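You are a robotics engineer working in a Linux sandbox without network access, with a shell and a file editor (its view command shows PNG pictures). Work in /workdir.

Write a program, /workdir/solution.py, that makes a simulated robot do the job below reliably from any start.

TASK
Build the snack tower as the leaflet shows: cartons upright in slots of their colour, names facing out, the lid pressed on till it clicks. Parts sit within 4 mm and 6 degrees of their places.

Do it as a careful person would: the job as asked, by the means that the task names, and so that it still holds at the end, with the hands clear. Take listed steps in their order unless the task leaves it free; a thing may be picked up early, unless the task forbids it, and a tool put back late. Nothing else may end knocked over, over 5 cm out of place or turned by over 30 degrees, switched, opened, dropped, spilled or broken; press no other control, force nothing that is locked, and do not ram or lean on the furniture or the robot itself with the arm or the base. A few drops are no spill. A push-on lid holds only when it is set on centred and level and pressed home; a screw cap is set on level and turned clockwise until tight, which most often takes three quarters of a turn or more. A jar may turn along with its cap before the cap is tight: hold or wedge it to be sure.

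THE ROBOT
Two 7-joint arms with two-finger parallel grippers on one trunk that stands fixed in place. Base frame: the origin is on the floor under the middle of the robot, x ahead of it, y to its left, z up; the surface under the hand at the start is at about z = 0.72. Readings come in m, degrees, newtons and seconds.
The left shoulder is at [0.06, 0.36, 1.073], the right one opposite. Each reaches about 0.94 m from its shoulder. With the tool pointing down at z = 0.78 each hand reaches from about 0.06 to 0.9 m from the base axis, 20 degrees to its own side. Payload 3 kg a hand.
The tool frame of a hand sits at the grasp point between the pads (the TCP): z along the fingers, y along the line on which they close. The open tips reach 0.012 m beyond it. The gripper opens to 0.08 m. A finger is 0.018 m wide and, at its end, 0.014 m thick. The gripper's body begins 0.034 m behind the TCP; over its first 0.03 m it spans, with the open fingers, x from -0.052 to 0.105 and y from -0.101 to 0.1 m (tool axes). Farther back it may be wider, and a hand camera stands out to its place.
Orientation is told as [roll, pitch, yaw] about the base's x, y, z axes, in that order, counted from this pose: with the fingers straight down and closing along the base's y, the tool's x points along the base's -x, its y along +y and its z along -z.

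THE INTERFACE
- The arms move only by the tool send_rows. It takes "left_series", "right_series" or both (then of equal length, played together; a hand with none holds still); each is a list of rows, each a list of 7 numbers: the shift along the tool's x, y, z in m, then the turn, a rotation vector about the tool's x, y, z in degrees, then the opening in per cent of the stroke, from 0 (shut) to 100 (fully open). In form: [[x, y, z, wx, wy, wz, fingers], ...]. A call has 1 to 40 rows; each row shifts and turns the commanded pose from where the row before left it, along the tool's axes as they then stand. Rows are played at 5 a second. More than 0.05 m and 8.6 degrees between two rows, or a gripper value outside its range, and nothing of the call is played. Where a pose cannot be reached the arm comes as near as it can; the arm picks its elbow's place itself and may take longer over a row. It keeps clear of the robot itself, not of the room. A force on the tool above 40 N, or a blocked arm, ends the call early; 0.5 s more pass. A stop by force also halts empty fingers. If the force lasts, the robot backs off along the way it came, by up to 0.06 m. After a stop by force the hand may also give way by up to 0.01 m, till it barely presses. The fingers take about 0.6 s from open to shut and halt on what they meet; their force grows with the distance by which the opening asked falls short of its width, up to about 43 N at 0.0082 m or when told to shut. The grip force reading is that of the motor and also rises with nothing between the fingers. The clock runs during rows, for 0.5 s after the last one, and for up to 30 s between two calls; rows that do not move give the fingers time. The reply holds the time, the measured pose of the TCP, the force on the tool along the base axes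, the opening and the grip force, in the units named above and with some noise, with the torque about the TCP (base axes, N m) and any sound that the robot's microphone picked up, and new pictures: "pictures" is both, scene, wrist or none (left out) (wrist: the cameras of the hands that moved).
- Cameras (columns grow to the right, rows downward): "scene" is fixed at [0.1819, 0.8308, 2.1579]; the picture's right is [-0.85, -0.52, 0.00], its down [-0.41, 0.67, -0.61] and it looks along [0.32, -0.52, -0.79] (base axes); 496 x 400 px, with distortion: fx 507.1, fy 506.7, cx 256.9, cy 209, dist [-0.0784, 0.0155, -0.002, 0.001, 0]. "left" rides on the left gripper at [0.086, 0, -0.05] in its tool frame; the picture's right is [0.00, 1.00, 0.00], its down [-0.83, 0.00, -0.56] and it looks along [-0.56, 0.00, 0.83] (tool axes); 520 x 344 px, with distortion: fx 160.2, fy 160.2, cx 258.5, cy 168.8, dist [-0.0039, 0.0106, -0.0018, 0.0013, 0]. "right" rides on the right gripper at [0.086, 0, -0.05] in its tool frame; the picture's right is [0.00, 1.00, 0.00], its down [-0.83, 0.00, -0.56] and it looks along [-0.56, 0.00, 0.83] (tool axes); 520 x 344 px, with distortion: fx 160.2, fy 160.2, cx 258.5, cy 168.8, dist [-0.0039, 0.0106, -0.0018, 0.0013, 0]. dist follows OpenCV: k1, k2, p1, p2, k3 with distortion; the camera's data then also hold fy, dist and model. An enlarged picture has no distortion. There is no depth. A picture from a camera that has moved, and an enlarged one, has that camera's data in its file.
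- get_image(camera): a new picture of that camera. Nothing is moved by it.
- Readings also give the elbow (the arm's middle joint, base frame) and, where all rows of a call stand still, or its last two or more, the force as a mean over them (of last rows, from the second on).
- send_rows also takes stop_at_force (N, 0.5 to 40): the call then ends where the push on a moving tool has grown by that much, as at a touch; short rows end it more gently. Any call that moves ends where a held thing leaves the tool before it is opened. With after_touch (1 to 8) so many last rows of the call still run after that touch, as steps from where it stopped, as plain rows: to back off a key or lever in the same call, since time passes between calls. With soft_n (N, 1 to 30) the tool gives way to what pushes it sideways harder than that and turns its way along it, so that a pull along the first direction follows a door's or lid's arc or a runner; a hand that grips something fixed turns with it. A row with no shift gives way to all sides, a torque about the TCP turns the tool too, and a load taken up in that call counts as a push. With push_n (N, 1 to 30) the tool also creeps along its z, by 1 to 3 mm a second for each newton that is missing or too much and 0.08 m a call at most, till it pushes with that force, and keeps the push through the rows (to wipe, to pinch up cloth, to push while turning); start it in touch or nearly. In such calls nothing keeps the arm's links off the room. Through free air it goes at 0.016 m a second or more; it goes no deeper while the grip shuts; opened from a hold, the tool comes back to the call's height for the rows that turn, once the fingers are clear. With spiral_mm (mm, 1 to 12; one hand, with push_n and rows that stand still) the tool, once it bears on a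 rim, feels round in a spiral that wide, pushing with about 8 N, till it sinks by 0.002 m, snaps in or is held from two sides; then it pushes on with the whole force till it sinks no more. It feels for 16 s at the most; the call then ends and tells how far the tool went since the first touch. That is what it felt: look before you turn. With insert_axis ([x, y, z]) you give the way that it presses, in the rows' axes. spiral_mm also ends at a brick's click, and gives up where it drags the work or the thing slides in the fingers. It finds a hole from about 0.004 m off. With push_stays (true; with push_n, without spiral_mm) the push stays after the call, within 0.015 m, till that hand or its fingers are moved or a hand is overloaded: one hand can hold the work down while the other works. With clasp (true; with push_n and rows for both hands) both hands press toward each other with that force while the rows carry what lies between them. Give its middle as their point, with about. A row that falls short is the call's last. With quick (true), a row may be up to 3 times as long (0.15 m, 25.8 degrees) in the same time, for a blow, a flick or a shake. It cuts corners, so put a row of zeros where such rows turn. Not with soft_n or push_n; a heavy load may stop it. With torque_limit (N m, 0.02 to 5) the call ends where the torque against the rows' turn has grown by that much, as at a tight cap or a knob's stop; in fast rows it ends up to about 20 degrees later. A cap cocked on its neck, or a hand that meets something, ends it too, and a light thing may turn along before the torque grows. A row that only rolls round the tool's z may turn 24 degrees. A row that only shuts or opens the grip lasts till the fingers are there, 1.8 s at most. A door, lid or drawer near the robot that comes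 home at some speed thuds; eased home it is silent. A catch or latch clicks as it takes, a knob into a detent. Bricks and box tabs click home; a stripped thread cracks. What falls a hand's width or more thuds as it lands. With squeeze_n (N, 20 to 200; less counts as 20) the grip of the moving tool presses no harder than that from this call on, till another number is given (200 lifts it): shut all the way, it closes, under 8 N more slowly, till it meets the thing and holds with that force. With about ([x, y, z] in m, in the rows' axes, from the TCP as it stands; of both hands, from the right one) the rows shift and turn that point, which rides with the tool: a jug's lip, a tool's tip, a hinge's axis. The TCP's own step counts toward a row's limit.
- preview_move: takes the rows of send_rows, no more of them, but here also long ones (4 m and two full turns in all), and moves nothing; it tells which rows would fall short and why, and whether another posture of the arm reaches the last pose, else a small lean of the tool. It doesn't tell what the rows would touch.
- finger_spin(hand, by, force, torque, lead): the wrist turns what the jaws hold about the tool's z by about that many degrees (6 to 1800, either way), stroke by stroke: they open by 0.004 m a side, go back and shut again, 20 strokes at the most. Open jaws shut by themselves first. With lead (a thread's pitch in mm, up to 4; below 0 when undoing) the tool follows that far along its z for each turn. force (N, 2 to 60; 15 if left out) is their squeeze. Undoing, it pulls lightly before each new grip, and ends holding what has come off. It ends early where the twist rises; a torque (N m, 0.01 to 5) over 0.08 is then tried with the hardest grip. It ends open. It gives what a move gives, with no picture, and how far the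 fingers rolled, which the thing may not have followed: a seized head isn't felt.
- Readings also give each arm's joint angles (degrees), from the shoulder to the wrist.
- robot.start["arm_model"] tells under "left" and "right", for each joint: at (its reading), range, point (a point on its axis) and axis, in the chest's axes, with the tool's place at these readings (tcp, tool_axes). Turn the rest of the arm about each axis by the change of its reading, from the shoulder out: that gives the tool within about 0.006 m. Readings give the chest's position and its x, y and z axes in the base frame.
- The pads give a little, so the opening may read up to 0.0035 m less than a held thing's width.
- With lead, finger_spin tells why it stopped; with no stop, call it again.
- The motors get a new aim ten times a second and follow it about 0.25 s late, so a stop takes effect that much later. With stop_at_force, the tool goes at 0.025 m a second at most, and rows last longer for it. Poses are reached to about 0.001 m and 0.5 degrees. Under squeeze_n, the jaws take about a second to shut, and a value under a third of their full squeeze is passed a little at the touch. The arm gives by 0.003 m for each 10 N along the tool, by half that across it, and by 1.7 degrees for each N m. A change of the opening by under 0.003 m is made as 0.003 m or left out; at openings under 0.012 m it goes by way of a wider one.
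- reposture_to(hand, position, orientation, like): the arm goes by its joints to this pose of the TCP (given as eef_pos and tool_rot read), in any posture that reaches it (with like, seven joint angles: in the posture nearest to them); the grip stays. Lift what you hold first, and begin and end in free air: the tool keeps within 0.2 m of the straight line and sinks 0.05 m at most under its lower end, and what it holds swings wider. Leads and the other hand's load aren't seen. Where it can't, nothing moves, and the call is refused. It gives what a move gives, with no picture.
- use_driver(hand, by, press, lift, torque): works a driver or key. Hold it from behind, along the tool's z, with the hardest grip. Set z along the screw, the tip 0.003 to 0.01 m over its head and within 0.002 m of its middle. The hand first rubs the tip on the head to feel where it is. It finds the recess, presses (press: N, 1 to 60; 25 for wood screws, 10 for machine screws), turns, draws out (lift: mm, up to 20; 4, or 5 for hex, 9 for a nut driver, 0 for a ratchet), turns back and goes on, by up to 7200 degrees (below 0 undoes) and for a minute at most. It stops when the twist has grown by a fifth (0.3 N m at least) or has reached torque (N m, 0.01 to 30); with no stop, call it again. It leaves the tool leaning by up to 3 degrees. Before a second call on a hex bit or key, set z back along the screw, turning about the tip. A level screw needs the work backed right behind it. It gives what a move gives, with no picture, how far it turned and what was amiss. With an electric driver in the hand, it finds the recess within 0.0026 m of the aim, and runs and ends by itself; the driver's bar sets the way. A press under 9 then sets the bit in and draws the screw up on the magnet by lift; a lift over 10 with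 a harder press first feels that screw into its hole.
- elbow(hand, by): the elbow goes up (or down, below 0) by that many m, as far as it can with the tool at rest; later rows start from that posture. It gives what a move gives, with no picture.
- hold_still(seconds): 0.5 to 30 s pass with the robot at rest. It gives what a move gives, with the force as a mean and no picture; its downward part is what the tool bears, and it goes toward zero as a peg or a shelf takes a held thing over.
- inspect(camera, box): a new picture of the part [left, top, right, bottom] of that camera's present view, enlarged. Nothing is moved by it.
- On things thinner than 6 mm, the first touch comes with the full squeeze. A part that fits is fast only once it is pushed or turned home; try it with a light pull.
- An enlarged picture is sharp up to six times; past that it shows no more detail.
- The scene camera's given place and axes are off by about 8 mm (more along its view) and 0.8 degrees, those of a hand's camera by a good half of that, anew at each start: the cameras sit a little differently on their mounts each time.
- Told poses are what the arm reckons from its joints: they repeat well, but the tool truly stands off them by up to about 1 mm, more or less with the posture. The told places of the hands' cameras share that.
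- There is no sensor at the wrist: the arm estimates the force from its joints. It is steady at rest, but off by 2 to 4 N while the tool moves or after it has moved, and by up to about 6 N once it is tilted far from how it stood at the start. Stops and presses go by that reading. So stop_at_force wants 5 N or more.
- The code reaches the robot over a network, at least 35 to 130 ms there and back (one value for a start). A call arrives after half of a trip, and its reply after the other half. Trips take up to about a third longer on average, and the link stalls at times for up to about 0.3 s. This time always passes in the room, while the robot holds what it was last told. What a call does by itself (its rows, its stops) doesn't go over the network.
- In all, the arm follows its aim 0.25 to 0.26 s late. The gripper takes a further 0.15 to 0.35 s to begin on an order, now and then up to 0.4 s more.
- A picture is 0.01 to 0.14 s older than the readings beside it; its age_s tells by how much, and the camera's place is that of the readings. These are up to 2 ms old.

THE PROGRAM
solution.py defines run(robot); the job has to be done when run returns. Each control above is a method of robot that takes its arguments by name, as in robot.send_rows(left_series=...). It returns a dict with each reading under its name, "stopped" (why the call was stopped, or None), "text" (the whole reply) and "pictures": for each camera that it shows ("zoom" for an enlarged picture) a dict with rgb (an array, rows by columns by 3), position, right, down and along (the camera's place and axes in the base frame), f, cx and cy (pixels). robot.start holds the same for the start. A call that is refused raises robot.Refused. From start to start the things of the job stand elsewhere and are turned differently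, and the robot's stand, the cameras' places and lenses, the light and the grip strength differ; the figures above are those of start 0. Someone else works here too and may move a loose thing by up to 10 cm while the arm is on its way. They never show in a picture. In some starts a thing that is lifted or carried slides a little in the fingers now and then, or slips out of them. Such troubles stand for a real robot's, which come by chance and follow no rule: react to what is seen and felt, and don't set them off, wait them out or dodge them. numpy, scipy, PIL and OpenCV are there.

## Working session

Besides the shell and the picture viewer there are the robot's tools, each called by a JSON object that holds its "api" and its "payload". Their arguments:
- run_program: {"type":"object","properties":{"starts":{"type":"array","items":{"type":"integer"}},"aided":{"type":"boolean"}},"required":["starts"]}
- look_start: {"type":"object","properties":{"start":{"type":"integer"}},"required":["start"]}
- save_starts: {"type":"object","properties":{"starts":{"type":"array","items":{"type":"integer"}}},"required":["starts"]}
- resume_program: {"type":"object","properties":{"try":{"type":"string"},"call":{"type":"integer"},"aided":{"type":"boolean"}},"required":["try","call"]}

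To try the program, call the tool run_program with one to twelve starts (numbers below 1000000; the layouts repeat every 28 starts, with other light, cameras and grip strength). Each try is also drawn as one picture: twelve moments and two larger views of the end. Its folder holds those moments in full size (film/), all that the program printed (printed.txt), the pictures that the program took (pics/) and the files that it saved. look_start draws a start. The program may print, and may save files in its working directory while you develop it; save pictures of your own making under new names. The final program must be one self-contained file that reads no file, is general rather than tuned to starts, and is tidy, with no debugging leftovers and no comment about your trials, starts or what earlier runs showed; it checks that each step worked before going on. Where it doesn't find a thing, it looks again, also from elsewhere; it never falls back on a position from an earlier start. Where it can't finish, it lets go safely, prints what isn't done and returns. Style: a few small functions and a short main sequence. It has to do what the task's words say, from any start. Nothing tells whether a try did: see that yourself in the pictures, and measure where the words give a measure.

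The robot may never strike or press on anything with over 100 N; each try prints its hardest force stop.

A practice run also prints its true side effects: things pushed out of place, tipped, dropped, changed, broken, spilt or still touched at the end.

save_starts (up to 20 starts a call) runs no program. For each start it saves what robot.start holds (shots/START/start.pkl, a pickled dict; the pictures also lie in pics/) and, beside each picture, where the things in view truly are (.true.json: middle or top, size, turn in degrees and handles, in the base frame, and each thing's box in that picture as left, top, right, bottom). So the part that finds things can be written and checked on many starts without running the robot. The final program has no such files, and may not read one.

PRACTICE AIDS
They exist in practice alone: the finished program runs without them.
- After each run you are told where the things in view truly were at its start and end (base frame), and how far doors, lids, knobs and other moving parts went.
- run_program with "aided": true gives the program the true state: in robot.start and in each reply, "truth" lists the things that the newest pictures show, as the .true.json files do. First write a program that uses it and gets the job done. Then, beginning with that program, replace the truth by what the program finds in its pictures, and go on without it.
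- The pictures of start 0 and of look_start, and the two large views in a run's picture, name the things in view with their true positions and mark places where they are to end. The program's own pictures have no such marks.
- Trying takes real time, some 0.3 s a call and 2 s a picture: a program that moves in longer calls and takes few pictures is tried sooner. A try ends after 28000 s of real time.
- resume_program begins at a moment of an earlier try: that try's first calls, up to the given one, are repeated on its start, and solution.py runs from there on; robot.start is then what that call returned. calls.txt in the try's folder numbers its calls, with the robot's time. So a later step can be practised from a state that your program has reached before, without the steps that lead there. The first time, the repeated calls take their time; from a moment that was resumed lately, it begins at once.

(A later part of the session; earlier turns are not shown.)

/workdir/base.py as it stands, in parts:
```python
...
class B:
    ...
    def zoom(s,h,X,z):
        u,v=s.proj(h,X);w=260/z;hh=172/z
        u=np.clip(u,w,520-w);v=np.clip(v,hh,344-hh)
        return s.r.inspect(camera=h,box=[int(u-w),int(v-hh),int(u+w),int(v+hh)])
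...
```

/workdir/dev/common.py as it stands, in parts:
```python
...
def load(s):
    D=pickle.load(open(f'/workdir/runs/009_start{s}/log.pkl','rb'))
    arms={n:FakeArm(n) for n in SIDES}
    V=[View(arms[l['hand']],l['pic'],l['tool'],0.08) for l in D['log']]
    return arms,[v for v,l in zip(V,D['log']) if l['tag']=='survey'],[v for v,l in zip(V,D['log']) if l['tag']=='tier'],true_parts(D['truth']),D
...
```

{"api": "run_program", "payload": {"starts": [140,141,142,143,144,145,146,147,148,149,150,151], "aided": false}}

```text
start 140: the program ran to its end; ended at 738 s after 372 calls; force stops 0; side effects: none; picture: runs/044_start140/film.png
truly, at the start (base frame, m): large round tier middle [0.796, -0.07, 0.731], turned -90.0 degrees; yellow wafer carton middle [0.611, -0.099, 0.764], turned -27.0 degrees; green cracker carton middle [0.803, 0.101, 0.764], turned 75.0 degrees; yellow wafer carton middle [0.573, 0.053, 0.764], turned 17.0 degrees; green cracker carton middle [0.697, 0.152, 0.764], turned -85.0 degrees; yellow wafer carton middle [0.58, 0.126, 0.764], turned 138.0 degrees; green cracker carton middle [0.889, 0.108, 0.764], turned 76.0 degrees; gold square column middle [0.624, -0.012, 0.771], turned 75.0 degrees; small round tier middle [0.835, -0.293, 0.762], turned -76.0 degrees; purple sweet carton middle [0.598, 0.221, 0.755], turned 129.0 degrees; purple sweet carton middle [0.614, -0.374, 0.755], turned -19.0 degrees; purple sweet carton middle [0.57, -0.237, 0.755], turned -124.0 degrees; purple sweet carton middle [0.724, -0.35, 0.755], turned 150.0 degrees; pink thank-you topper middle [0.676, -0.346, 0.78], turned -90.0 degrees; round lid with gold knob middle [0.684, -0.234, 0.738], turned -94.0 degrees;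 banknote on a skewer middle [0.652, -0.5, 0.849], turned -90.0 degrees
truly, at the end (base frame, m): large round tier middle [0.752, -0.088, 0.731], turned -107.0 degrees; yellow wafer carton middle [0.698, -0.073, 0.77], turned -107.0 degrees; green cracker carton middle [0.745, -0.026, 0.77], turned -167.0 degrees; yellow wafer carton middle [0.775, -0.154, 0.77], turned 14.0 degrees; green cracker carton middle [0.713, -0.135, 0.77], turned -46.0 degrees; yellow wafer carton middle [0.808, -0.047, 0.77], turned 134.0 degrees; green cracker carton middle [0.822, -0.11, 0.77], turned 74.0 degrees; gold square column middle [0.76, -0.09, 0.777], turned -107.0 degrees; small round tier middle [0.76, -0.091, 0.858], turned 163.0 degrees; purple sweet carton middle [0.771, -0.054, 0.857], turned 163.0 degrees; purple sweet carton middle [0.722, -0.079, 0.857], turned -107.0 degrees; purple sweet carton middle [0.797, -0.103, 0.857], turned 73.0 degrees; purple sweet carton middle [0.748, -0.128, 0.857], turned -17.0 degrees; pink thank-you topper middle [0.759, -0.091, 0.96], turned -107.0 degrees; round lid with gold knob middle [0.76, -0.091, 0.912], turned 160.0 degrees; banknote on a skewer middle [0.592, -0.545, 0.849], turned -90.0 degrees
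Looking again: stopped in row 4 (right hand): the held thing left the tool; the commanded pose is now the measured one
Looking again: the lid is not where it was
The tower is built.

start 141: the program ran to its end; ended at 599 s after 318 calls; force stops 0; side effects: none; picture: runs/044_start141/film.png
truly, at the start (base frame, m): large round tier middle [0.796, -0.02, 0.731], turned -90.0 degrees; yellow wafer carton middle [0.667, 0.19, 0.764], turned 92.0 degrees; green cracker carton middle [0.838, 0.265, 0.764], turned -73.0 degrees; yellow wafer carton middle [0.784, 0.208, 0.764], turned -120.0 degrees; green cracker carton middle [0.737, 0.132, 0.764], turned 175.0 degrees; yellow wafer carton middle [0.719, 0.256, 0.764], turned -145.0 degrees; green cracker carton middle [0.601, 0.002, 0.764], turned -66.0 degrees; gold square column middle [0.897, 0.137, 0.771], turned 105.0 degrees; small round tier middle [0.827, -0.316, 0.762], turned -85.0 degrees; purple sweet carton middle [0.673, -0.388, 0.755], turned 166.0 degrees; purple sweet carton middle [0.732, -0.173, 0.755], turned 62.0 degrees; purple sweet carton middle [0.647, -0.084, 0.755], turned -34.0 degrees; purple sweet carton middle [0.599, -0.347, 0.755], turned -70.0 degrees; pink thank-you topper middle [0.676, -0.295, 0.78], turned -90.0 degrees; round lid with gold knob middle [0.629, -0.177, 0.738], turned -89.0 degrees; banknote on a skewer middle [0.652, -0.45, 0.849], turned -90.0 degrees
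truly, at the end (base frame, m): large round tier middle [0.725, 0.004, 0.731], turned -127.0 degrees; yellow wafer carton middle [0.724, -0.066, 0.77], turned -7.0 degrees; green cracker carton middle [0.74, 0.063, 0.77], turned 173.0 degrees; yellow wafer carton middle [0.791, 0.025, 0.77], turned 113.0 degrees; green cracker carton middle [0.671, -0.026, 0.77], turned -67.0 degrees; yellow wafer carton middle [0.68, 0.038, 0.77], turned -127.0 degrees; green cracker carton middle [0.784, -0.04, 0.77], turned 53.0 degrees; gold square column middle [0.732, 0.0, 0.777], turned -37.0 degrees; small round tier middle [0.731, 0.0, 0.858], turned 144.0 degrees; purple sweet carton middle [0.754, 0.031, 0.857], turned 144.0 degrees; purple sweet carton middle [0.708, -0.031, 0.857], turned -36.0 degrees; purple sweet carton middle [0.7, 0.023, 0.857], turned -126.0 degrees; purple sweet carton middle [0.762, -0.023, 0.857], turned 54.0 degrees; pink thank-you topper middle [0.731, -0.001, 0.96], turned -126.0 degrees; round lid with gold knob middle [0.731, 0.0, 0.912], turned 143.0 degrees; banknote on a skewer middle [0.592, -0.495, 0.849], turned -90.0 degrees
The tower is built.

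start 142: the program ran to its end; ended at 603 s after 303 calls; force stops 0; side effects: none; picture: runs/044_start142/film.png
truly, at the start (base frame, m): large round tier middle [0.746, 0.08, 0.731], turned -90.0 degrees; yellow wafer carton middle [0.691, 0.209, 0.764], turned -2.0 degrees; green cracker carton middle [0.53, 0.341, 0.764], turned 26.0 degrees; yellow wafer carton middle [0.607, 0.223, 0.764], turned -1.0 degrees; green cracker carton middle [0.572, 0.167, 0.764], turned 21.0 degrees; yellow wafer carton middle [0.784, 0.317, 0.764], turned 124.0 degrees; green cracker carton middle [0.627, 0.307, 0.764], turned -132.0 degrees; gold square column middle [0.828, 0.235, 0.771], turned -19.0 degrees; small round tier middle [0.77, -0.149, 0.762], turned -10.0 degrees; purple sweet carton middle [0.553, 0.022, 0.755], turned 14.0 degrees; purple sweet carton middle [0.789, -0.051, 0.755], turned 172.0 degrees; purple sweet carton middle [0.509, 0.1, 0.755], turned -175.0 degrees; purple sweet carton middle [0.611, -0.276, 0.755], turned -110.0 degrees; pink thank-you topper middle [0.626, -0.195, 0.78], turned -90.0 degrees; round lid with gold knob middle [0.597, -0.077, 0.738], turned -90.0 degrees; banknote on a skewer middle [0.602, -0.35, 0.849], turned -90.0 degrees
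truly, at the end (base frame, m): large round tier middle [0.746, 0.08, 0.731], turned -90.0 degrees; yellow wafer carton middle [0.787, 0.136, 0.77], turned 150.0 degrees; green cracker carton middle [0.82, 0.081, 0.77], turned 90.0 degrees; yellow wafer carton middle [0.69, 0.081, 0.77], turned -90.0 degrees; green cracker carton middle [0.722, 0.024, 0.77], turned -30.0 degrees; yellow wafer carton middle [0.787, 0.024, 0.77], turned 30.0 degrees; green cracker carton middle [0.722, 0.137, 0.77], turned -150.0 degrees; gold square column middle [0.755, 0.08, 0.777], turned 179.0 degrees; small round tier middle [0.755, 0.08, 0.858], turned -91.0 degrees; purple sweet carton middle [0.754, 0.041, 0.857], turned -2.0 degrees; purple sweet carton middle [0.716, 0.081, 0.857], turned -91.0 degrees; purple sweet carton middle [0.755, 0.119, 0.857], turned 179.0 degrees; purple sweet carton middle [0.794, 0.079, 0.857], turned 89.0 degrees; pink thank-you topper middle [0.755, 0.079, 0.96], turned -91.0 degrees; round lid with gold knob middle [0.755, 0.08, 0.912], turned -138.0 degrees; banknote on a skewer middle [0.542, -0.395, 0.849], turned -90.0 degrees
The tower is built.

start 143: the program ran to its end; ended at 821 s after 413 calls; force stops 0; side effects: none; picture: runs/044_start143/film.png
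truly, at the start (base frame, m): large round tier middle [0.755, -0.103, 0.731], turned -3.0 degrees; yellow wafer carton middle [0.577, 0.124, 0.764], turned -70.0 degrees; green cracker carton middle [0.649, 0.103, 0.764], turned 68.0 degrees; yellow wafer carton middle [0.802, 0.049, 0.764], turned -63.0 degrees; green cracker carton middle [0.583, 0.05, 0.764], turned 101.0 degrees; yellow wafer carton middle [0.599, -0.109, 0.764], turned 38.0 degrees; green cracker carton middle [0.894, 0.102, 0.764], turned 62.0 degrees; gold square column middle [0.609, -0.19, 0.771], turned -107.0 degrees; small round tier middle [0.79, -0.41, 0.762], turned 165.0 degrees; purple sweet carton middle [0.807, -0.241, 0.755], turned -22.0 degrees; purple sweet carton middle [0.741, -0.253, 0.755], turned -25.0 degrees; purple sweet carton middle [0.669, -0.428, 0.755], turned -46.0 degrees; purple sweet carton middle [0.809, -0.298, 0.755], turned -166.0 degrees; pink thank-you topper middle [0.626, -0.395, 0.78], turned -90.0 degrees; round lid with gold knob middle [0.607, -0.288, 0.738], turned -90.0 degrees; banknote on a skewer middle [0.602, -0.55, 0.849], turned -90.0 degrees
truly, at the end (base frame, m): large round tier middle [0.755, -0.104, 0.731], turned -3.0 degrees; yellow wafer carton middle [0.752, -0.16, 0.77], turned -3.0 degrees; green cracker carton middle [0.81, -0.131, 0.77], turned 57.0 degrees; yellow wafer carton middle [0.702, -0.059, 0.77], turned -123.0 degrees; green cracker carton middle [0.759, -0.031, 0.77], turned 177.0 degrees; yellow wafer carton middle [0.813, -0.066, 0.77], turned 117.0 degrees; green cracker carton middle [0.698, -0.124, 0.77], turned -62.0 degrees; gold square column middle [0.756, -0.095, 0.777], turned 177.0 degrees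; small round tier middle [0.756, -0.095, 0.858], turned 85.0 degrees; purple sweet carton middle [0.795, -0.099, 0.857], turned 85.0 degrees; purple sweet carton middle [0.753, -0.134, 0.857], turned -5.0 degrees; purple sweet carton middle [0.717, -0.092, 0.857], turned -95.0 degrees; purple sweet carton middle [0.759, -0.057, 0.857], turned 175.0 degrees; pink thank-you topper middle [0.757, -0.096, 0.96], turned -6.0 degrees; round lid with gold knob middle [0.756, -0.095, 0.912], turned -102.0 degrees; banknote on a skewer middle [0.542, -0.595, 0.849], turned -90.0 degrees
Looking again: stopped in row 7 (right hand): the held thing left the tool; the commanded pose is now the measured one
Looking again: stopped in row 4 (right hand): the held thing left the tool; the commanded pose is now the measured one
Looking again: the green is not where it was
The tower is built.

start 144: the program ran to its end; ended at 579 s after 305 calls; force stops 0; side effects: none; picture: runs/044_start144/film.png
truly, at the start (base frame, m): large round tier middle [0.708, -0.035, 0.731], turned -91.0 degrees; yellow wafer carton middle [0.602, 0.165, 0.764], turned 45.0 degrees; green cracker carton middle [0.481, -0.162, 0.764], turned -50.0 degrees; yellow wafer carton middle [0.491, 0.225, 0.764], turned 22.0 degrees; green cracker carton middle [0.587, 0.091, 0.764], turned 175.0 degrees; yellow wafer carton middle [0.478, 0.121, 0.764], turned 83.0 degrees; green cracker carton middle [0.759, 0.113, 0.764], turned 47.0 degrees; gold square column middle [0.561, 0.019, 0.771], turned 69.0 degrees; small round tier middle [0.728, -0.294, 0.762], turned -70.0 degrees; purple sweet carton middle [0.487, -0.087, 0.755], turned 100.0 degrees; purple sweet carton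 middle [0.669, -0.426, 0.755], turned -13.0 degrees; purple sweet carton middle [0.48, -0.325, 0.755], turned -119.0 degrees; purple sweet carton middle [0.614, -0.299, 0.755], turned -76.0 degrees; pink thank-you topper middle [0.576, -0.345, 0.78], turned -90.0 degrees; round lid with gold knob middle [0.578, -0.205, 0.738], turned -91.0 degrees; banknote on a skewer middle [0.552, -0.5, 0.849], turned -90.0 degrees
truly, at the end (base frame, m): large round tier middle [0.708, -0.036, 0.731], turned -92.0 degrees; yellow wafer carton middle [0.751, 0.019, 0.77], turned 148.0 degrees; green cracker carton middle [0.686, 0.022, 0.77], turned -152.0 degrees; yellow wafer carton middle [0.652, -0.034, 0.77], turned -92.0 degrees; green cracker carton middle [0.782, -0.038, 0.77], turned 88.0 degrees; yellow wafer carton middle [0.748, -0.093, 0.77], turned 28.0 degrees; green cracker carton middle [0.683, -0.091, 0.77], turned -31.0 degrees; gold square column middle [0.717, -0.036, 0.777], turned -2.0 degrees; small round tier middle [0.717, -0.036, 0.858], turned 176.0 degrees; purple sweet carton middle [0.678, -0.033, 0.857], turned -94.0 degrees; purple sweet carton middle [0.756, -0.038, 0.857], turned 86.0 degrees; purple sweet carton middle [0.714, -0.075, 0.857], turned -4.0 degrees; pink thank-you topper middle [0.717, -0.036, 0.96], turned -93.0 degrees; round lid with gold knob middle [0.717, -0.036, 0.912], turned 171.0 degrees; banknote on a skewer middle [0.492, -0.545, 0.849], turned -90.0 degrees; banknote on a skewer middle [0.552, -0.5, 0.849], turned -90.0 degrees
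The tower is built.

start 145: the program ran to its end; ended at 608 s after 313 calls; force stops 0; side effects: none; picture: runs/044_start145/film.png
truly, at the start (base frame, m): large round tier middle [0.696, -0.02, 0.731], turned -90.0 degrees; yellow wafer carton middle [0.531, 0.183, 0.764], turned -41.0 degrees; green cracker carton middle [0.47, 0.0, 0.764], turned 50.0 degrees; yellow wafer carton middle [0.778, 0.108, 0.764], turned -11.0 degrees; green cracker carton middle [0.737, 0.217, 0.764], turned -141.0 degrees; yellow wafer carton middle [0.494, 0.072, 0.764], turned 127.0 degrees; green cracker carton middle [0.555, -0.014, 0.764], turned -36.0 degrees; gold square column middle [0.667, 0.22, 0.771], turned 81.0 degrees; small round tier middle [0.699, -0.27, 0.762], turned -101.0 degrees; purple sweet carton middle [0.606, 0.11, 0.755], turned -43.0 degrees; purple sweet carton middle [0.746, -0.162, 0.755], turned 155.0 degrees; purple sweet carton middle [0.517, -0.263, 0.755], turned 8.0 degrees; purple sweet carton middle [0.519, -0.38, 0.755], turned 22.0 degrees; pink thank-you topper middle [0.576, -0.295, 0.78], turned -90.0 degrees; round lid with gold knob middle [0.519, -0.135, 0.738], turned 2.0 degrees; banknote on a skewer middle [0.552, -0.45, 0.849], turned -90.0 degrees
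truly, at the end (base frame, m): large round tier middle [0.696, -0.02, 0.731], turned -90.0 degrees; yellow wafer carton middle [0.738, 0.037, 0.77], turned 150.0 degrees; green cracker carton middle [0.672, -0.076, 0.77], turned -30.0 degrees; yellow wafer carton middle [0.64, -0.019, 0.77], turned -90.0 degrees; green cracker carton middle [0.672, 0.037, 0.77], turned -150.0 degrees; yellow wafer carton middle [0.738, -0.075, 0.77], turned 30.0 degrees; green cracker carton middle [0.77, -0.02, 0.77], turned 90.0 degrees; gold square column middle [0.705, -0.02, 0.777], turned 89.0 degrees; small round tier middle [0.705, -0.02, 0.858], turned 89.0 degrees; purple sweet carton middle [0.704, -0.059, 0.857], turned -1.0 degrees; purple sweet carton middle [0.744, -0.021, 0.857], turned 89.0 degrees; purple sweet carton middle [0.666, -0.019, 0.857], turned -91.0 degrees; pink thank-you topper middle [0.705, -0.021, 0.96], turned -89.0 degrees; round lid with gold knob middle [0.705, -0.02, 0.912], turned -48.0 degrees; banknote on a skewer middle [0.492, -0.495, 0.849], turned -90.0 degrees; banknote on a skewer middle [0.552, -0.45, 0.849], turned -90.0 degrees
The tower is built.

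start 146: the program ran to its end; ended at 582 s after 296 calls; force stops 0; side effects: none; picture: runs/044_start146/film.png
truly, at the start (base frame, m): large round tier middle [0.776, -0.003, 0.731], turned 90.0 degrees; yellow wafer carton middle [0.571, -0.143, 0.764], turned -21.0 degrees; green cracker carton middle [0.54, -0.218, 0.764], turned -86.0 degrees; yellow wafer carton middle [0.624, 0.007, 0.764], turned -142.0 degrees; green cracker carton middle [0.589, 0.16, 0.764], turned 72.0 degrees; yellow wafer carton middle [0.801, 0.171, 0.764], turned -26.0 degrees; green cracker carton middle [0.776, -0.154, 0.764], turned -157.0 degrees; gold square column middle [0.604, -0.062, 0.771], turned -96.0 degrees; small round tier middle [0.909, -0.419, 0.762], turned -165.0 degrees; purple sweet carton middle [0.715, -0.438, 0.755], turned 39.0 degrees; purple sweet carton middle [0.684, -0.158, 0.755], turned 106.0 degrees; purple sweet carton middle [0.623, -0.483, 0.755], turned 1.0 degrees; purple sweet carton middle [0.803, -0.247, 0.755], turned -133.0 degrees; pink thank-you topper middle [0.676, -0.395, 0.78], turned -90.0 degrees; round lid with gold knob middle [0.639, -0.265, 0.738], turned -102.0 degrees; banknote on a skewer middle [0.652, -0.55, 0.849], turned -90.0 degrees
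truly, at the end (base frame, m): large round tier middle [0.749, -0.043, 0.731], turned 91.0 degrees; yellow wafer carton middle [0.805, -0.043, 0.77], turned 91.0 degrees; green cracker carton middle [0.674, -0.044, 0.77], turned -89.0 degrees; yellow wafer carton middle [0.708, -0.1, 0.77], turned -30.0 degrees; green cracker carton middle [0.771, 0.013, 0.77], turned 151.0 degrees; yellow wafer carton middle [0.707, 0.012, 0.77], turned -149.0 degrees; green cracker carton middle [0.773, -0.099, 0.77], turned 32.0 degrees; gold square column middle [0.74, -0.043, 0.777], turned -89.0 degrees; small round tier middle [0.74, -0.043, 0.858], turned -179.0 degrees; purple sweet carton middle [0.779, -0.042, 0.857], turned 91.0 degrees; purple sweet carton middle [0.741, -0.082, 0.857], turned 1.0 degrees; purple sweet carton middle [0.701, -0.043, 0.857], turned -89.0 degrees; purple sweet carton middle [0.739, -0.004, 0.857], turned -178.0 degrees; pink thank-you topper middle [0.74, -0.041, 0.96], turned 91.0 degrees; round lid with gold knob middle [0.74, -0.043, 0.912], turned -11.0 degrees; banknote on a skewer middle [0.592, -0.595, 0.849], turned -90.0 degrees
The tower is built.

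start 147: the program ran to its end; ended at 552 s after 294 calls; force stops 0; side effects: none; picture: runs/044_start147/film.png
truly, at the start (base frame, m): large round tier middle [0.696, -0.07, 0.731], turned -90.0 degrees; yellow wafer carton middle [0.654, 0.176, 0.764], turned 108.0 degrees; green cracker carton middle [0.606, 0.17, 0.764], turned -89.0 degrees; yellow wafer carton middle [0.517, 0.083, 0.764], turned -135.0 degrees; green cracker carton middle [0.605, 0.061, 0.764], turned 164.0 degrees; yellow wafer carton middle [0.759, 0.167, 0.764], turned -33.0 degrees; green cracker carton middle [0.743, 0.067, 0.764], turned 30.0 degrees; gold square column middle [0.514, -0.001, 0.771], turned -21.0 degrees; small round tier middle [0.76, -0.4, 0.762], turned 95.0 degrees; purple sweet carton middle [0.466, -0.104, 0.755], turned -10.0 degrees; purple sweet carton middle [0.549, -0.095, 0.755], turned -7.0 degrees; purple sweet carton middle [0.475, -0.162, 0.755], turned 105.0 degrees; purple sweet carton middle [0.479, -0.359, 0.755], turned -90.0 degrees; pink thank-you topper middle [0.576, -0.345, 0.78], turned -90.0 degrees; round lid with gold knob middle [0.574, -0.226, 0.738], turned -91.0 degrees; banknote on a skewer middle [0.552, -0.5, 0.849], turned -90.0 degrees
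truly, at the end (base frame, m): large round tier middle [0.696, -0.07, 0.731], turned -90.0 degrees; yellow wafer carton middle [0.737, -0.013, 0.77], turned 150.0 degrees; green cracker carton middle [0.672, -0.127, 0.77], turned -31.0 degrees; yellow wafer carton middle [0.738, -0.125, 0.77], turned 30.0 degrees; green cracker carton middle [0.77, -0.07, 0.77], turned 90.0 degrees; yellow wafer carton middle [0.64, -0.069, 0.77], turned -91.0 degrees; green cracker carton middle [0.673, -0.014, 0.77], turned -150.0 degrees; gold square column middle [0.705, -0.07, 0.777], turned -90.0 degrees; small round tier middle [0.705, -0.069, 0.858], turned 0.0 degrees; purple sweet carton middle [0.744, -0.07, 0.857], turned 90.0 degrees; purple sweet carton middle [0.706, -0.109, 0.857], turned 0.0 degrees; purple sweet carton middle [0.704, -0.031, 0.857], turned -180.0 degrees; purple sweet carton middle [0.666, -0.07, 0.857], turned -90.0 degrees; pink thank-you topper middle [0.704, -0.07, 0.96], turned -89.0 degrees; round lid with gold knob middle [0.705, -0.069, 0.912], turned -180.0 degrees; banknote on a skewer middle [0.492, -0.545, 0.849], turned -90.0 degrees
The tower is built.

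start 148: the program ran to its end; ended at 590 s after 316 calls; force stops 0; side effects: none; picture: runs/044_start148/film.png
truly, at the start (base frame, m): large round tier middle [0.798, -0.102, 0.731], turned -92.0 degrees; yellow wafer carton middle [0.568, -0.304, 0.764], turned 129.0 degrees; green cracker carton middle [0.589, -0.115, 0.764], turned -40.0 degrees; yellow wafer carton middle [0.578, 0.049, 0.764], turned 115.0 degrees; green cracker carton middle [0.66, 0.049, 0.764], turned -32.0 degrees; yellow wafer carton middle [0.718, 0.168, 0.764], turned -51.0 degrees; green cracker carton middle [0.853, 0.119, 0.764], turned 106.0 degrees; gold square column middle [0.768, 0.043, 0.771], turned -136.0 degrees; small round tier middle [0.826, -0.373, 0.762], turned -90.0 degrees; purple sweet carton middle [0.578, 0.117, 0.755], turned -101.0 degrees; purple sweet carton middle [0.584, -0.38, 0.755], turned 116.0 degrees; purple sweet carton middle [0.695, -0.505, 0.755], turned -18.0 degrees; purple sweet carton middle [0.721, -0.391, 0.755], turned -161.0 degrees; pink thank-you topper middle [0.676, -0.395, 0.78], turned -90.0 degrees; round lid with gold knob middle [0.686, -0.286, 0.738], turned -99.0 degrees; banknote on a skewer middle [0.652, -0.55, 0.849], turned -90.0 degrees
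truly, at the end (base frame, m): large round tier middle [0.753, -0.102, 0.731], turned -92.0 degrees; yellow wafer carton middle [0.792, -0.16, 0.77], turned 28.0 degrees; green cracker carton middle [0.727, -0.158, 0.77], turned -32.0 degrees; yellow wafer carton middle [0.796, -0.048, 0.77], turned 148.0 degrees; green cracker carton middle [0.825, -0.105, 0.77], turned 88.0 degrees; yellow wafer carton middle [0.696, -0.1, 0.77], turned -93.0 degrees; green cracker carton middle [0.731, -0.046, 0.77], turned -152.0 degrees; gold square column middle [0.761, -0.102, 0.777], turned -2.0 degrees; small round tier middle [0.762, -0.103, 0.858], turned 177.0 degrees; purple sweet carton middle [0.722, -0.1, 0.857], turned -93.0 degrees; purple sweet carton middle [0.763, -0.064, 0.857], turned 177.0 degrees; purple sweet carton middle [0.801, -0.105, 0.857], turned 87.0 degrees; purple sweet carton middle [0.76, -0.142, 0.857], turned -3.0 degrees; pink thank-you topper middle [0.763, -0.102, 0.96], turned -92.0 degrees; round lid with gold knob middle [0.762, -0.103, 0.912], turned 165.0 degrees; banknote on a skewer middle [0.592, -0.595, 0.849], turned -90.0 degrees
The tower is built.

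start 149: the program ran to its end; ended at 683 s after 334 calls; force stops 0; side effects: none; picture: runs/044_start149/film.png
truly, at the start (base frame, m): large round tier middle [0.796, 0.03, 0.731], turned -90.0 degrees; yellow wafer carton middle [0.529, 0.101, 0.764], turned 72.0 degrees; green cracker carton middle [0.596, 0.173, 0.764], turned 112.0 degrees; yellow wafer carton middle [0.613, -0.036, 0.764], turned 168.0 degrees; green cracker carton middle [0.716, 0.242, 0.764], turned 154.0 degrees; yellow wafer carton middle [0.854, 0.182, 0.764], turned 132.0 degrees; green cracker carton middle [0.78, 0.307, 0.764], turned -165.0 degrees; gold square column middle [0.658, 0.037, 0.771], turned 4.0 degrees; small round tier middle [0.824, -0.242, 0.762], turned -8.0 degrees; purple sweet carton middle [0.585, 0.069, 0.755], turned 69.0 degrees; purple sweet carton middle [0.585, -0.234, 0.755], turned -30.0 degrees; purple sweet carton middle [0.546, -0.074, 0.755], turned 94.0 degrees; purple sweet carton middle [0.634, -0.319, 0.755], turned 118.0 degrees; pink thank-you topper middle [0.676, -0.245, 0.78], turned -90.0 degrees; round lid with gold knob middle [0.661, -0.13, 0.738], turned -83.0 degrees; banknote on a skewer middle [0.652, -0.4, 0.849], turned -90.0 degrees
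truly, at the end (base frame, m): large round tier middle [0.722, 0.03, 0.731], turned -90.0 degrees; yellow wafer carton middle [0.764, -0.025, 0.77], turned 30.0 degrees; green cracker carton middle [0.699, -0.027, 0.77], turned -30.0 degrees; yellow wafer carton middle [0.666, 0.03, 0.77], turned -89.0 degrees; green cracker carton middle [0.698, 0.087, 0.77], turned -151.0 degrees; yellow wafer carton middle [0.763, 0.087, 0.77], turned 150.0 degrees; green cracker carton middle [0.797, 0.03, 0.77], turned 90.0 degrees; gold square column middle [0.731, 0.03, 0.777], turned -90.0 degrees; small round tier middle [0.731, 0.031, 0.858], turned 180.0 degrees; purple sweet carton middle [0.693, 0.031, 0.857], turned -90.0 degrees; purple sweet carton middle [0.731, -0.009, 0.857], turned 0.0 degrees; purple sweet carton middle [0.77, 0.031, 0.857], turned 90.0 degrees; purple sweet carton middle [0.731, 0.07, 0.857], turned 180.0 degrees; pink thank-you topper middle [0.732, 0.032, 0.96], turned -91.0 degrees; round lid with gold knob middle [0.731, 0.031, 0.912], turned 7.0 degrees; banknote on a skewer middle [0.592, -0.445, 0.849], turned -90.0 degrees
The tower is built.

start 150: the program ran to its end; ended at 586 s after 306 calls; force stops 0; side effects: none; picture: runs/044_start150/film.png
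truly, at the start (base frame, m): large round tier middle [0.752, -0.079, 0.731], turned -9.0 degrees; yellow wafer carton middle [0.587, 0.007, 0.764], turned 144.0 degrees; green cracker carton middle [0.722, 0.179, 0.764], turned -90.0 degrees; yellow wafer carton middle [0.791, 0.112, 0.764], turned -163.0 degrees; green cracker carton middle [0.516, -0.212, 0.764], turned -112.0 degrees; yellow wafer carton middle [0.58, 0.139, 0.764], turned -52.0 degrees; green cracker carton middle [0.529, -0.124, 0.764], turned 140.0 degrees; gold square column middle [0.52, -0.018, 0.771], turned 146.0 degrees; small round tier middle [0.773, -0.368, 0.762], turned -16.0 degrees; purple sweet carton middle [0.603, -0.145, 0.755], turned -1.0 degrees; purple sweet carton middle [0.598, -0.087, 0.755], turned 157.0 degrees; purple sweet carton middle [0.507, -0.292, 0.755], turned -131.0 degrees; purple sweet carton middle [0.533, -0.395, 0.755], turned -10.0 degrees; pink thank-you topper middle [0.626, -0.395, 0.78], turned -90.0 degrees; round lid with gold knob middle [0.622, -0.263, 0.738], turned -89.0 degrees; banknote on a skewer middle [0.602, -0.55, 0.849], turned -90.0 degrees
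truly, at the end (base frame, m): large round tier middle [0.752, -0.079, 0.731], turned -9.0 degrees; yellow wafer carton middle [0.744, -0.134, 0.77], turned -9.0 degrees; green cracker carton middle [0.764, -0.006, 0.77], turned 171.0 degrees; yellow wafer carton middle [0.703, -0.029, 0.77], turned -129.0 degrees; green cracker carton middle [0.692, -0.093, 0.77], turned -69.0 degrees; yellow wafer carton middle [0.814, -0.047, 0.77], turned 111.0 degrees; green cracker carton middle [0.804, -0.111, 0.77], turned 51.0 degrees; gold square column middle [0.754, -0.07, 0.777], turned 172.0 degrees; small round tier middle [0.754, -0.07, 0.858], turned -98.0 degrees; purple sweet carton middle [0.715, -0.064, 0.857], turned -99.0 degrees; purple sweet carton middle [0.792, -0.076, 0.857], turned 82.0 degrees; purple sweet carton middle [0.76, -0.031, 0.857], turned 172.0 degrees; purple sweet carton middle [0.748, -0.109, 0.857], turned -8.0 degrees; pink thank-you topper middle [0.753, -0.071, 0.96], turned -9.0 degrees; round lid with gold knob middle [0.754, -0.07, 0.912], turned -10.0 degrees; banknote on a skewer middle [0.542, -0.595, 0.849], turned -90.0 degrees
The tower is built.

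start 151: the program ran to its end; ended at 725 s after 370 calls; force stops 0; side effects: none; picture: runs/044_start151/film.png
truly, at the start (base frame, m): large round tier middle [0.746, 0.03, 0.731], turned -90.0 degrees; yellow wafer carton middle [0.753, -0.155, 0.764], turned 77.0 degrees; green cracker carton middle [0.586, 0.187, 0.764], turned 48.0 degrees; yellow wafer carton middle [0.533, -0.036, 0.764], turned 156.0 degrees; green cracker carton middle [0.787, 0.171, 0.764], turned 100.0 degrees; yellow wafer carton middle [0.702, 0.172, 0.764], turned 123.0 degrees; green cracker carton middle [0.659, 0.273, 0.764], turned -109.0 degrees; gold square column middle [0.8, 0.281, 0.771], turned -95.0 degrees; small round tier middle [0.736, -0.265, 0.762], turned -176.0 degrees; purple sweet carton middle [0.568, -0.277, 0.755], turned -53.0 degrees; purple sweet carton middle [0.547, 0.025, 0.755], turned 126.0 degrees; purple sweet carton middle [0.604, -0.038, 0.755], turned 81.0 degrees; purple sweet carton middle [0.577, 0.083, 0.755], turned 168.0 degrees; pink thank-you topper middle [0.626, -0.245, 0.78], turned -90.0 degrees; round lid with gold knob middle [0.649, -0.128, 0.738], turned -89.0 degrees; banknote on a skewer middle [0.602, -0.4, 0.849], turned -90.0 degrees
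truly, at the end (base frame, m): large round tier middle [0.717, 0.029, 0.731], turned -90.0 degrees; yellow wafer carton middle [0.66, 0.028, 0.77], turned -90.0 degrees; green cracker carton middle [0.79, 0.03, 0.77], turned 90.0 degrees; yellow wafer carton middle [0.759, -0.028, 0.77], turned 30.0 degrees; green cracker carton middle [0.693, 0.085, 0.77], turned -150.0 degrees; yellow wafer carton middle [0.759, 0.085, 0.77], turned 150.0 degrees; green cracker carton middle [0.693, -0.028, 0.77], turned -30.0 degrees; gold square column middle [0.726, 0.029, 0.777], turned -90.0 degrees; small round tier middle [0.726, 0.029, 0.858], turned 90.0 degrees; purple sweet carton middle [0.687, 0.029, 0.857], turned -90.0 degrees; purple sweet carton middle [0.725, 0.068, 0.857], turned -180.0 degrees; purple sweet carton middle [0.726, -0.01, 0.857], turned 1.0 degrees; purple sweet carton middle [0.765, 0.029, 0.857], turned 90.0 degrees; pink thank-you topper middle [0.726, 0.03, 0.96], turned -93.0 degrees; round lid with gold knob middle [0.726, 0.029, 0.912], turned 44.0 degrees; banknote on a skewer middle [0.542, -0.445, 0.849], turned -90.0 degrees
Looking again: stopped in row 4 (left hand): the held thing left the tool; the commanded pose is now the measured one
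Looking again: the column slipped out
The tower is built.
```

View /workdir/runs/044_start144/film.png

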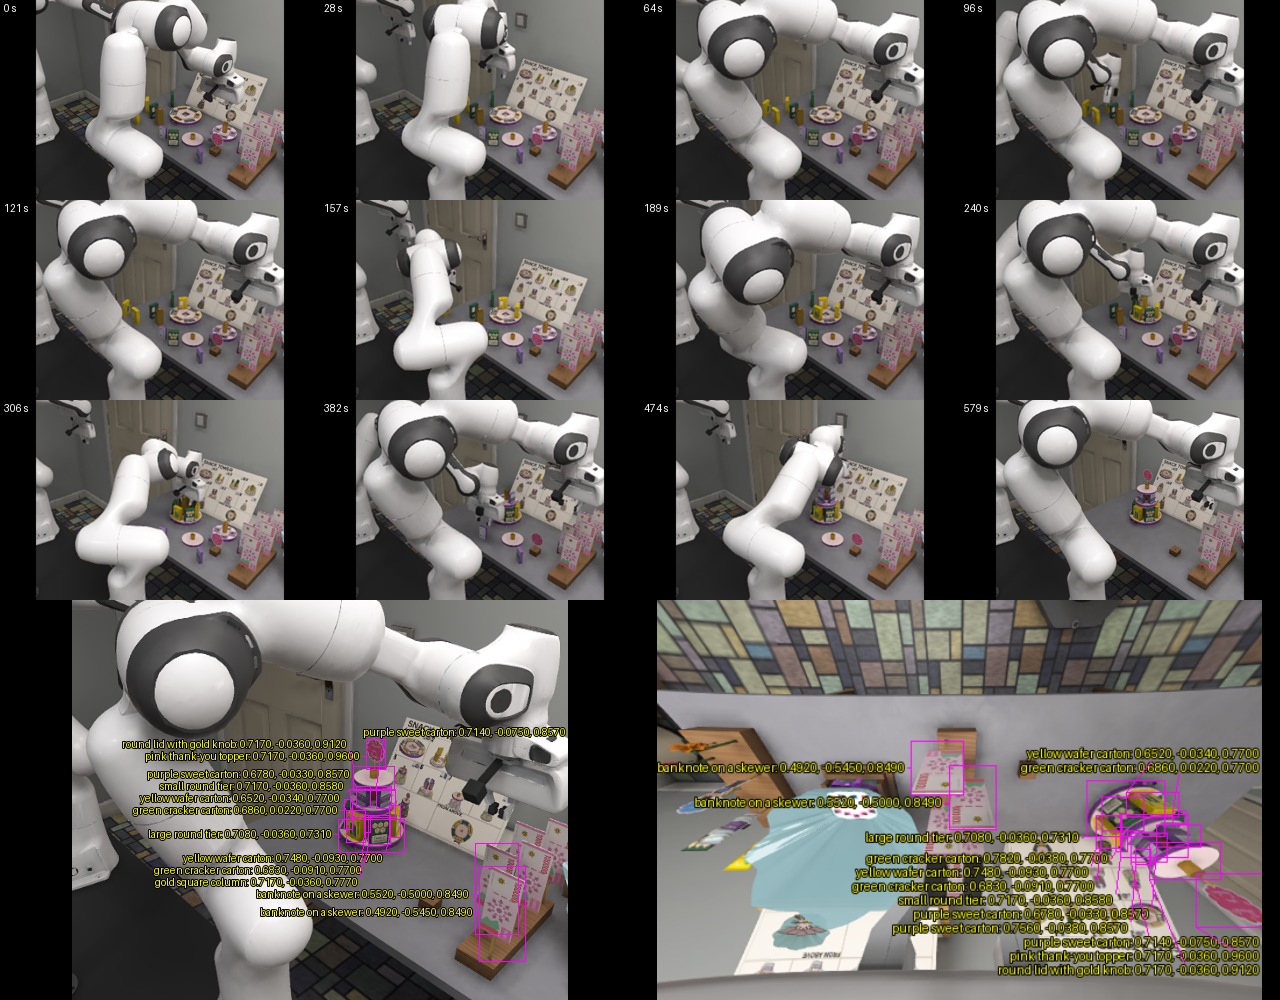

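```bash
cd /workdir; ls runs/044_start144 runs/044_start144/film; ls runs/044_start144/pics | tail -20; cat dev/lv.py; cat dev/pv.py
```

```text
runs/044_start144:
calls.txt
film
film.png
pics
printed.txt
solution.py

runs/044_start144/film:
00_0s.png
01_28s.png
02_64s.png
03_96s.png
04_121s.png
05_157s.png
06_189s.png
07_240s.png
08_306s.png
09_382s.png
10_474s.png
11_579s.png
299_zoom.json
299_zoom.png
306_zoom.json
306_zoom.png
309_zoom.json
309_zoom.png
320_zoom.json
320_zoom.png
323_zoom.json
323_zoom.png
325_zoom.json
325_zoom.png
331_zoom.json
331_zoom.png
335_zoom.json
335_zoom.png
342_zoom.json
342_zoom.png
344_zoom.json
344_zoom.png
# load logged views
from common import *
def logged(run):
    D=pickle.load(open(f'/workdir/runs/{run}/log.pkl','rb'))
    arms={n:FakeArm(n) for n in SIDES}
    for n in arms: arms[n].mount=D['mount'][n];arms[n].grey=D['grey'][n]
    V=[]
    for v in D['views']:
        t=v['told'];rgb=cv2.imdecode(v['rgb'],1)
        pic=dict(rgb=rgb,f=v['focal'],cx=v['middle'][0],cy=v['middle'][1],position=t[:3,3],right=t[:3,0],down=t[:3,1],along=t[:3,2])
        w=View(arms[v['arm']],pic,v['tool'],v['gap']);w.tool=v['tool'];w.gap=v['gap'];w.truth=v['truth'];w.call=v['call']
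        w.parts=[]
        for k,p,s in v['parts']:
            q=Part(k,p);q.seat=s;w.parts.append(q)
        V.append(w)
    return V
if __name__=='__main__':
    V=logged(sys.argv[1]);sc=float(sys.argv[2]);ims=[]
    for i in sys.argv[3:]:
        v=V[int(i)];im=overlay(v,v.parts,sc);cv2.putText(im,i,(5,20),0,.7,(255,0,0),2);ims.append(im)
    n=1 if len(ims)==1 else 2
    while len(ims)%n: ims.append(ims[0]*0)
    cv2.imwrite('/workdir/o.png',np.vstack([np.hstack(ims[i:i+n]) for i in range(0,len(ims),n)]))
# views from the pictures that a try saved
from common import *
import json
def _cam(j):
    t=frame(*j['position']);t[:3,:3]=Rotation.from_matrix(np.column_stack([j[a] for a in('right','down','along')])).as_matrix();return t
CAM=frame(.086,0,-.05);CAM[:3,:3]=Rotation.from_matrix(np.column_stack([[0,1,0],[-.826,0,-.5635],[-.5635,0,.826]])).as_matrix()
def pictured(run,hands,gap=.08):
    arms={n[0]:FakeArm(n) for n in SIDES};V=[]
    for f,h in zip(sorted(glob.glob(f'/workdir/runs/{run}/pics/*zoom.png')),hands):
        j=json.load(open(f[:-3]+'json'));j['rgb']=cv2.imread(f)[...,::-1];tool=_cam(j)@inv(CAM)
        v=View(arms[h],j,tool,gap);v.tool=tool;v.file=f[-12:];V.append(v)
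    return arms,V
```

```bash
cd /workdir && cat > dev/last.py <<'E'
import sys,glob,cv2,numpy as np
rows=[]
for run in sys.argv[2:]:
    fs=sorted(glob.glob(f'/workdir/runs/{run}/pics/*zoom.png'))
    idx=[int(i) for i in sys.argv[1].split(',')]
    ims=[]
    for i in idx:
        im=cv2.imread(fs[i]);im=cv2.resize(im,(400,300));cv2.putText(im,run[4:]+' '+fs[i][-12:-9],(5,18),0,.55,(0,255,255),2);ims.append(im)
    rows.append(np.hstack(ims))
cv2.imwrite('/workdir/o.png',np.vstack(rows))
E
python3 dev/last.py -12,-11,-10,-9 044_start144 044_start145; cp o.png o1.png; python3 dev/last.py -8,-4,-2,-1 044_start144 044_start145; python3 -c "
import cv2,numpy as np
cv2.imwrite('/workdir/o.png',np.vstack([cv2.imread('/workdir/o1.png'),cv2.imread('/workdir/o.png')]))"
```

```text
(no output)
```

View /workdir/o.png

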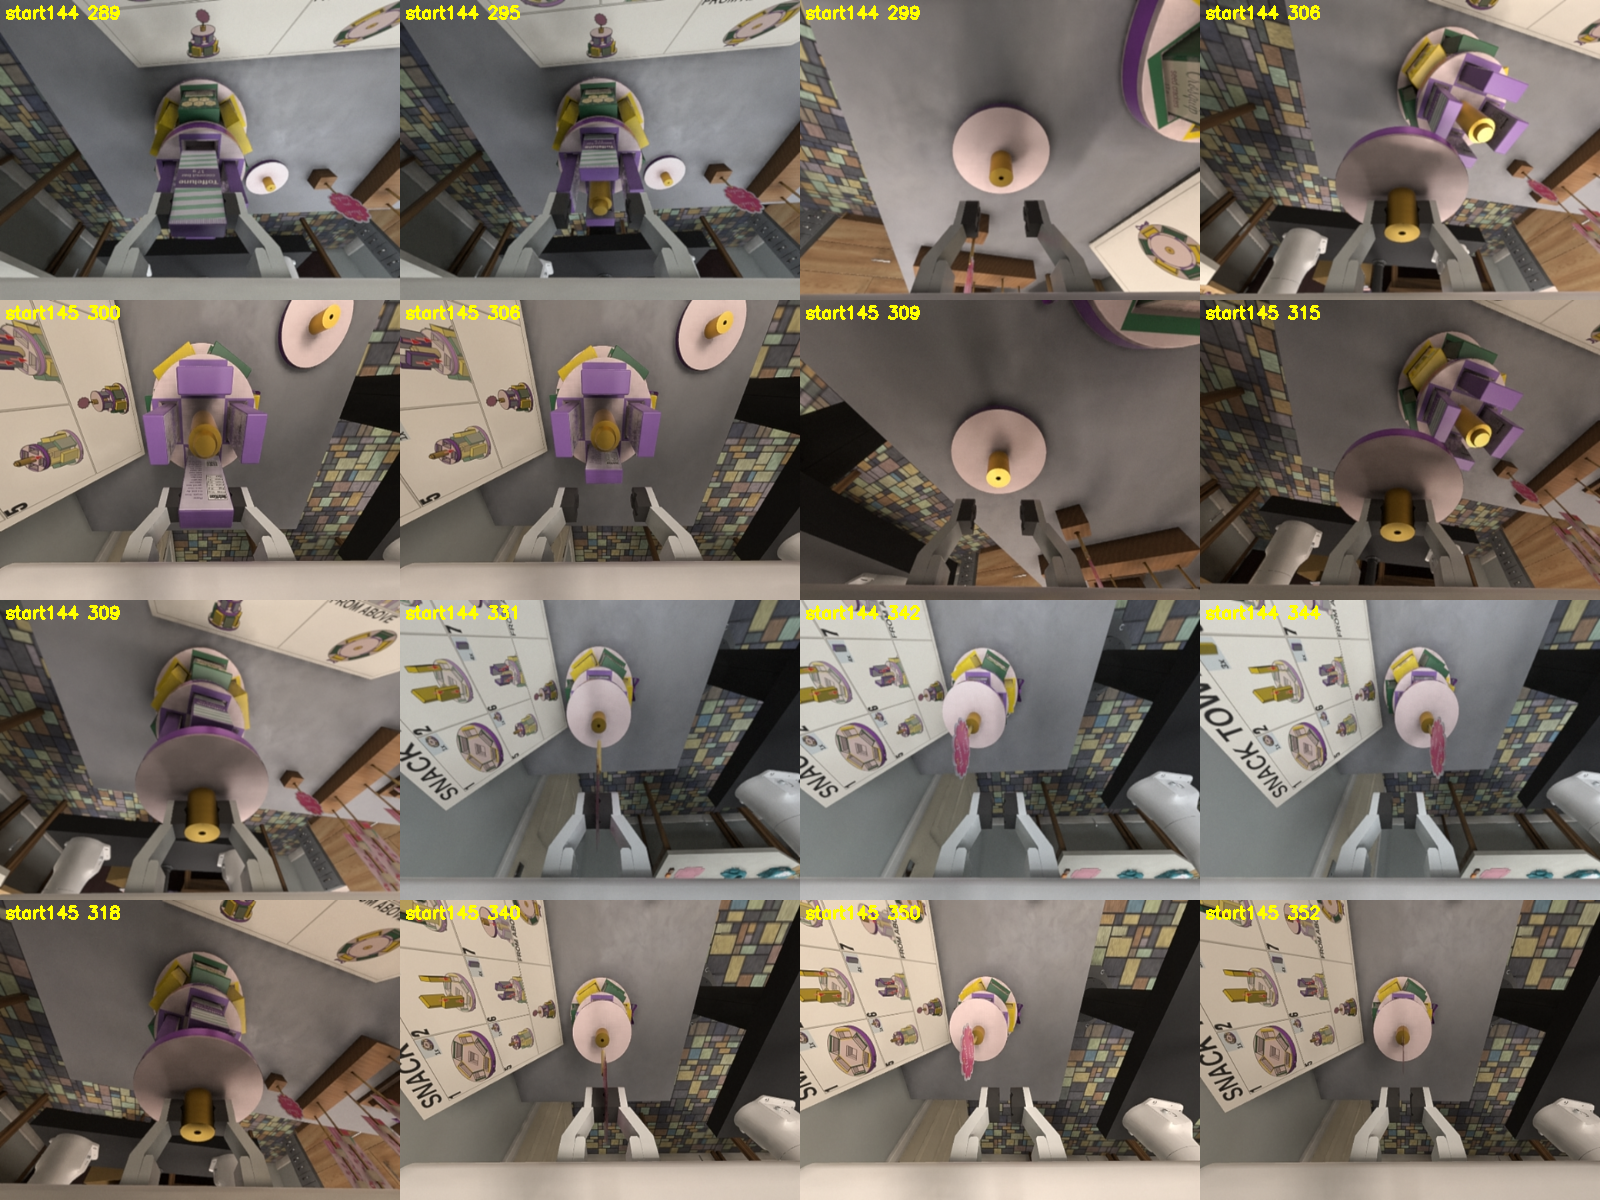

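```bash
cd /workdir && head -c 1200 runs/044_start140/calls.txt; echo; for s in 140 141 142 143 144 145 146 147 148 149 150 151; do echo "== $s: $(wc -l < runs/044_start$s/calls.txt) calls; snap: $(grep -c -i snap runs/044_start$s/calls.txt); thud: $(grep -c -i thud runs/044_start$s/calls.txt)"; grep -n -i -E "left the tool|thud" runs/044_start$s/calls.txt | cut -c1-260; done; cmp solution.py runs/044_start140/solution.py && echo same
```

```text
1 3.9 s send_rows
2 5.9 s send_rows
3 6.0 s inspect
4 8.6 s send_rows
5 8.7 s inspect
6 13.7 s send_rows
7 13.9 s inspect
8 16.3 s send_rows
9 16.4 s inspect
10 22.9 s send_rows
11 26.3 s send_rows
12 26.4 s inspect
13 29.2 s send_rows
14 29.3 s inspect
15 34.4 s send_rows
16 34.5 s inspect
17 37.1 s send_rows
18 37.2 s inspect
19 54.0 s send_rows
20 54.1 s inspect
21 57.5 s send_rows
22 57.7 s inspect
23 60.7 s send_rows
24 60.8 s inspect
25 67.2 s send_rows
26 73.5 s send_rows
27 73.6 s inspect
28 76.6 s send_rows
29 76.8 s inspect
30 80.2 s send_rows
31 80.3 s inspect
32 93.6 s send_rows
33 93.7 s inspect
34 95.0 s send_rows
35 97.8 s send_rows
36 99.0 s send_rows
37 102.2 s send_rows
38 103.2 s send_rows
39 105.0 s send_rows
40 105.1 s inspect
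41 110.5 s send_rows
42 111.8 s elbow
43 112.8 s send_rows
44 112.9 s inspect
45 114.1 s send_rows
46 117.0 s send_rows
47 119.1 s send_rows
48 123.8 s send_rows
49 123.8 s inspect
50 125.0 s send_rows
51 128.4 s send_rows
52 128.5 s inspect
53 129.8 s send_rows
54 132.2 s send_rows
55 133.7 s send_rows
56 135.5 s send_rows
57 136.4 s send_rows
58 136.5 s inspect
59 142.9 s send_rows
60 150.2 s send_rows
61 150.3 s inspect
62 151.5 s send
== 140: 372 calls; snap: 0; thud: 0
== 141: 318 calls; snap: 0; thud: 0
== 142: 303 calls; snap: 0; thud: 0
== 143: 413 calls; snap: 0; thud: 0
== 144: 305 calls; snap: 0; thud: 0
== 145: 313 calls; snap: 0; thud: 0
== 146: 296 calls; snap: 0; thud: 0
== 147: 294 calls; snap: 0; thud: 0
== 148: 316 calls; snap: 0; thud: 0
== 149: 334 calls; snap: 0; thud: 0
== 150: 306 calls; snap: 0; thud: 0
== 151: 370 calls; snap: 0; thud: 0
same
```

```bash
cd /workdir && cat > dev/slips.py <<'E'
import sys,glob,cv2,json,numpy as np
rows=[]
for run in sys.argv[1:]:
    fs=sorted(glob.glob(f'/workdir/runs/{run}/pics/*zoom.png'))
    z=[json.load(open(f[:-3]+'json'))['position'][2] for f in fs]
    hi=[abs(v-1.09)<.003 for v in z]
    starts=[i for i in range(8,len(fs)-4) if all(hi[i:i+4]) and not hi[i-1]]
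    print(run,starts)
    for s in starts:
        ims=[]
        for i in (s-1,s+1,s+2,s+5):
            im=cv2.resize(cv2.imread(fs[i]),(400,280));cv2.putText(im,run[4:]+' '+fs[i][-12:-9],(5,18),0,.55,(0,255,255),2);ims.append(im)
        rows.append(np.hstack(ims))
for k in range(0,len(rows),4): cv2.imwrite(f'/workdir/o{k//4}.png',np.vstack(rows[k:k+4]))
E
python3 dev/slips.py 044_start140 044_start143 044_start151
```

```text
044_start140 [40, 82]
044_start143 [15, 40, 52]
044_start151 [42]
```

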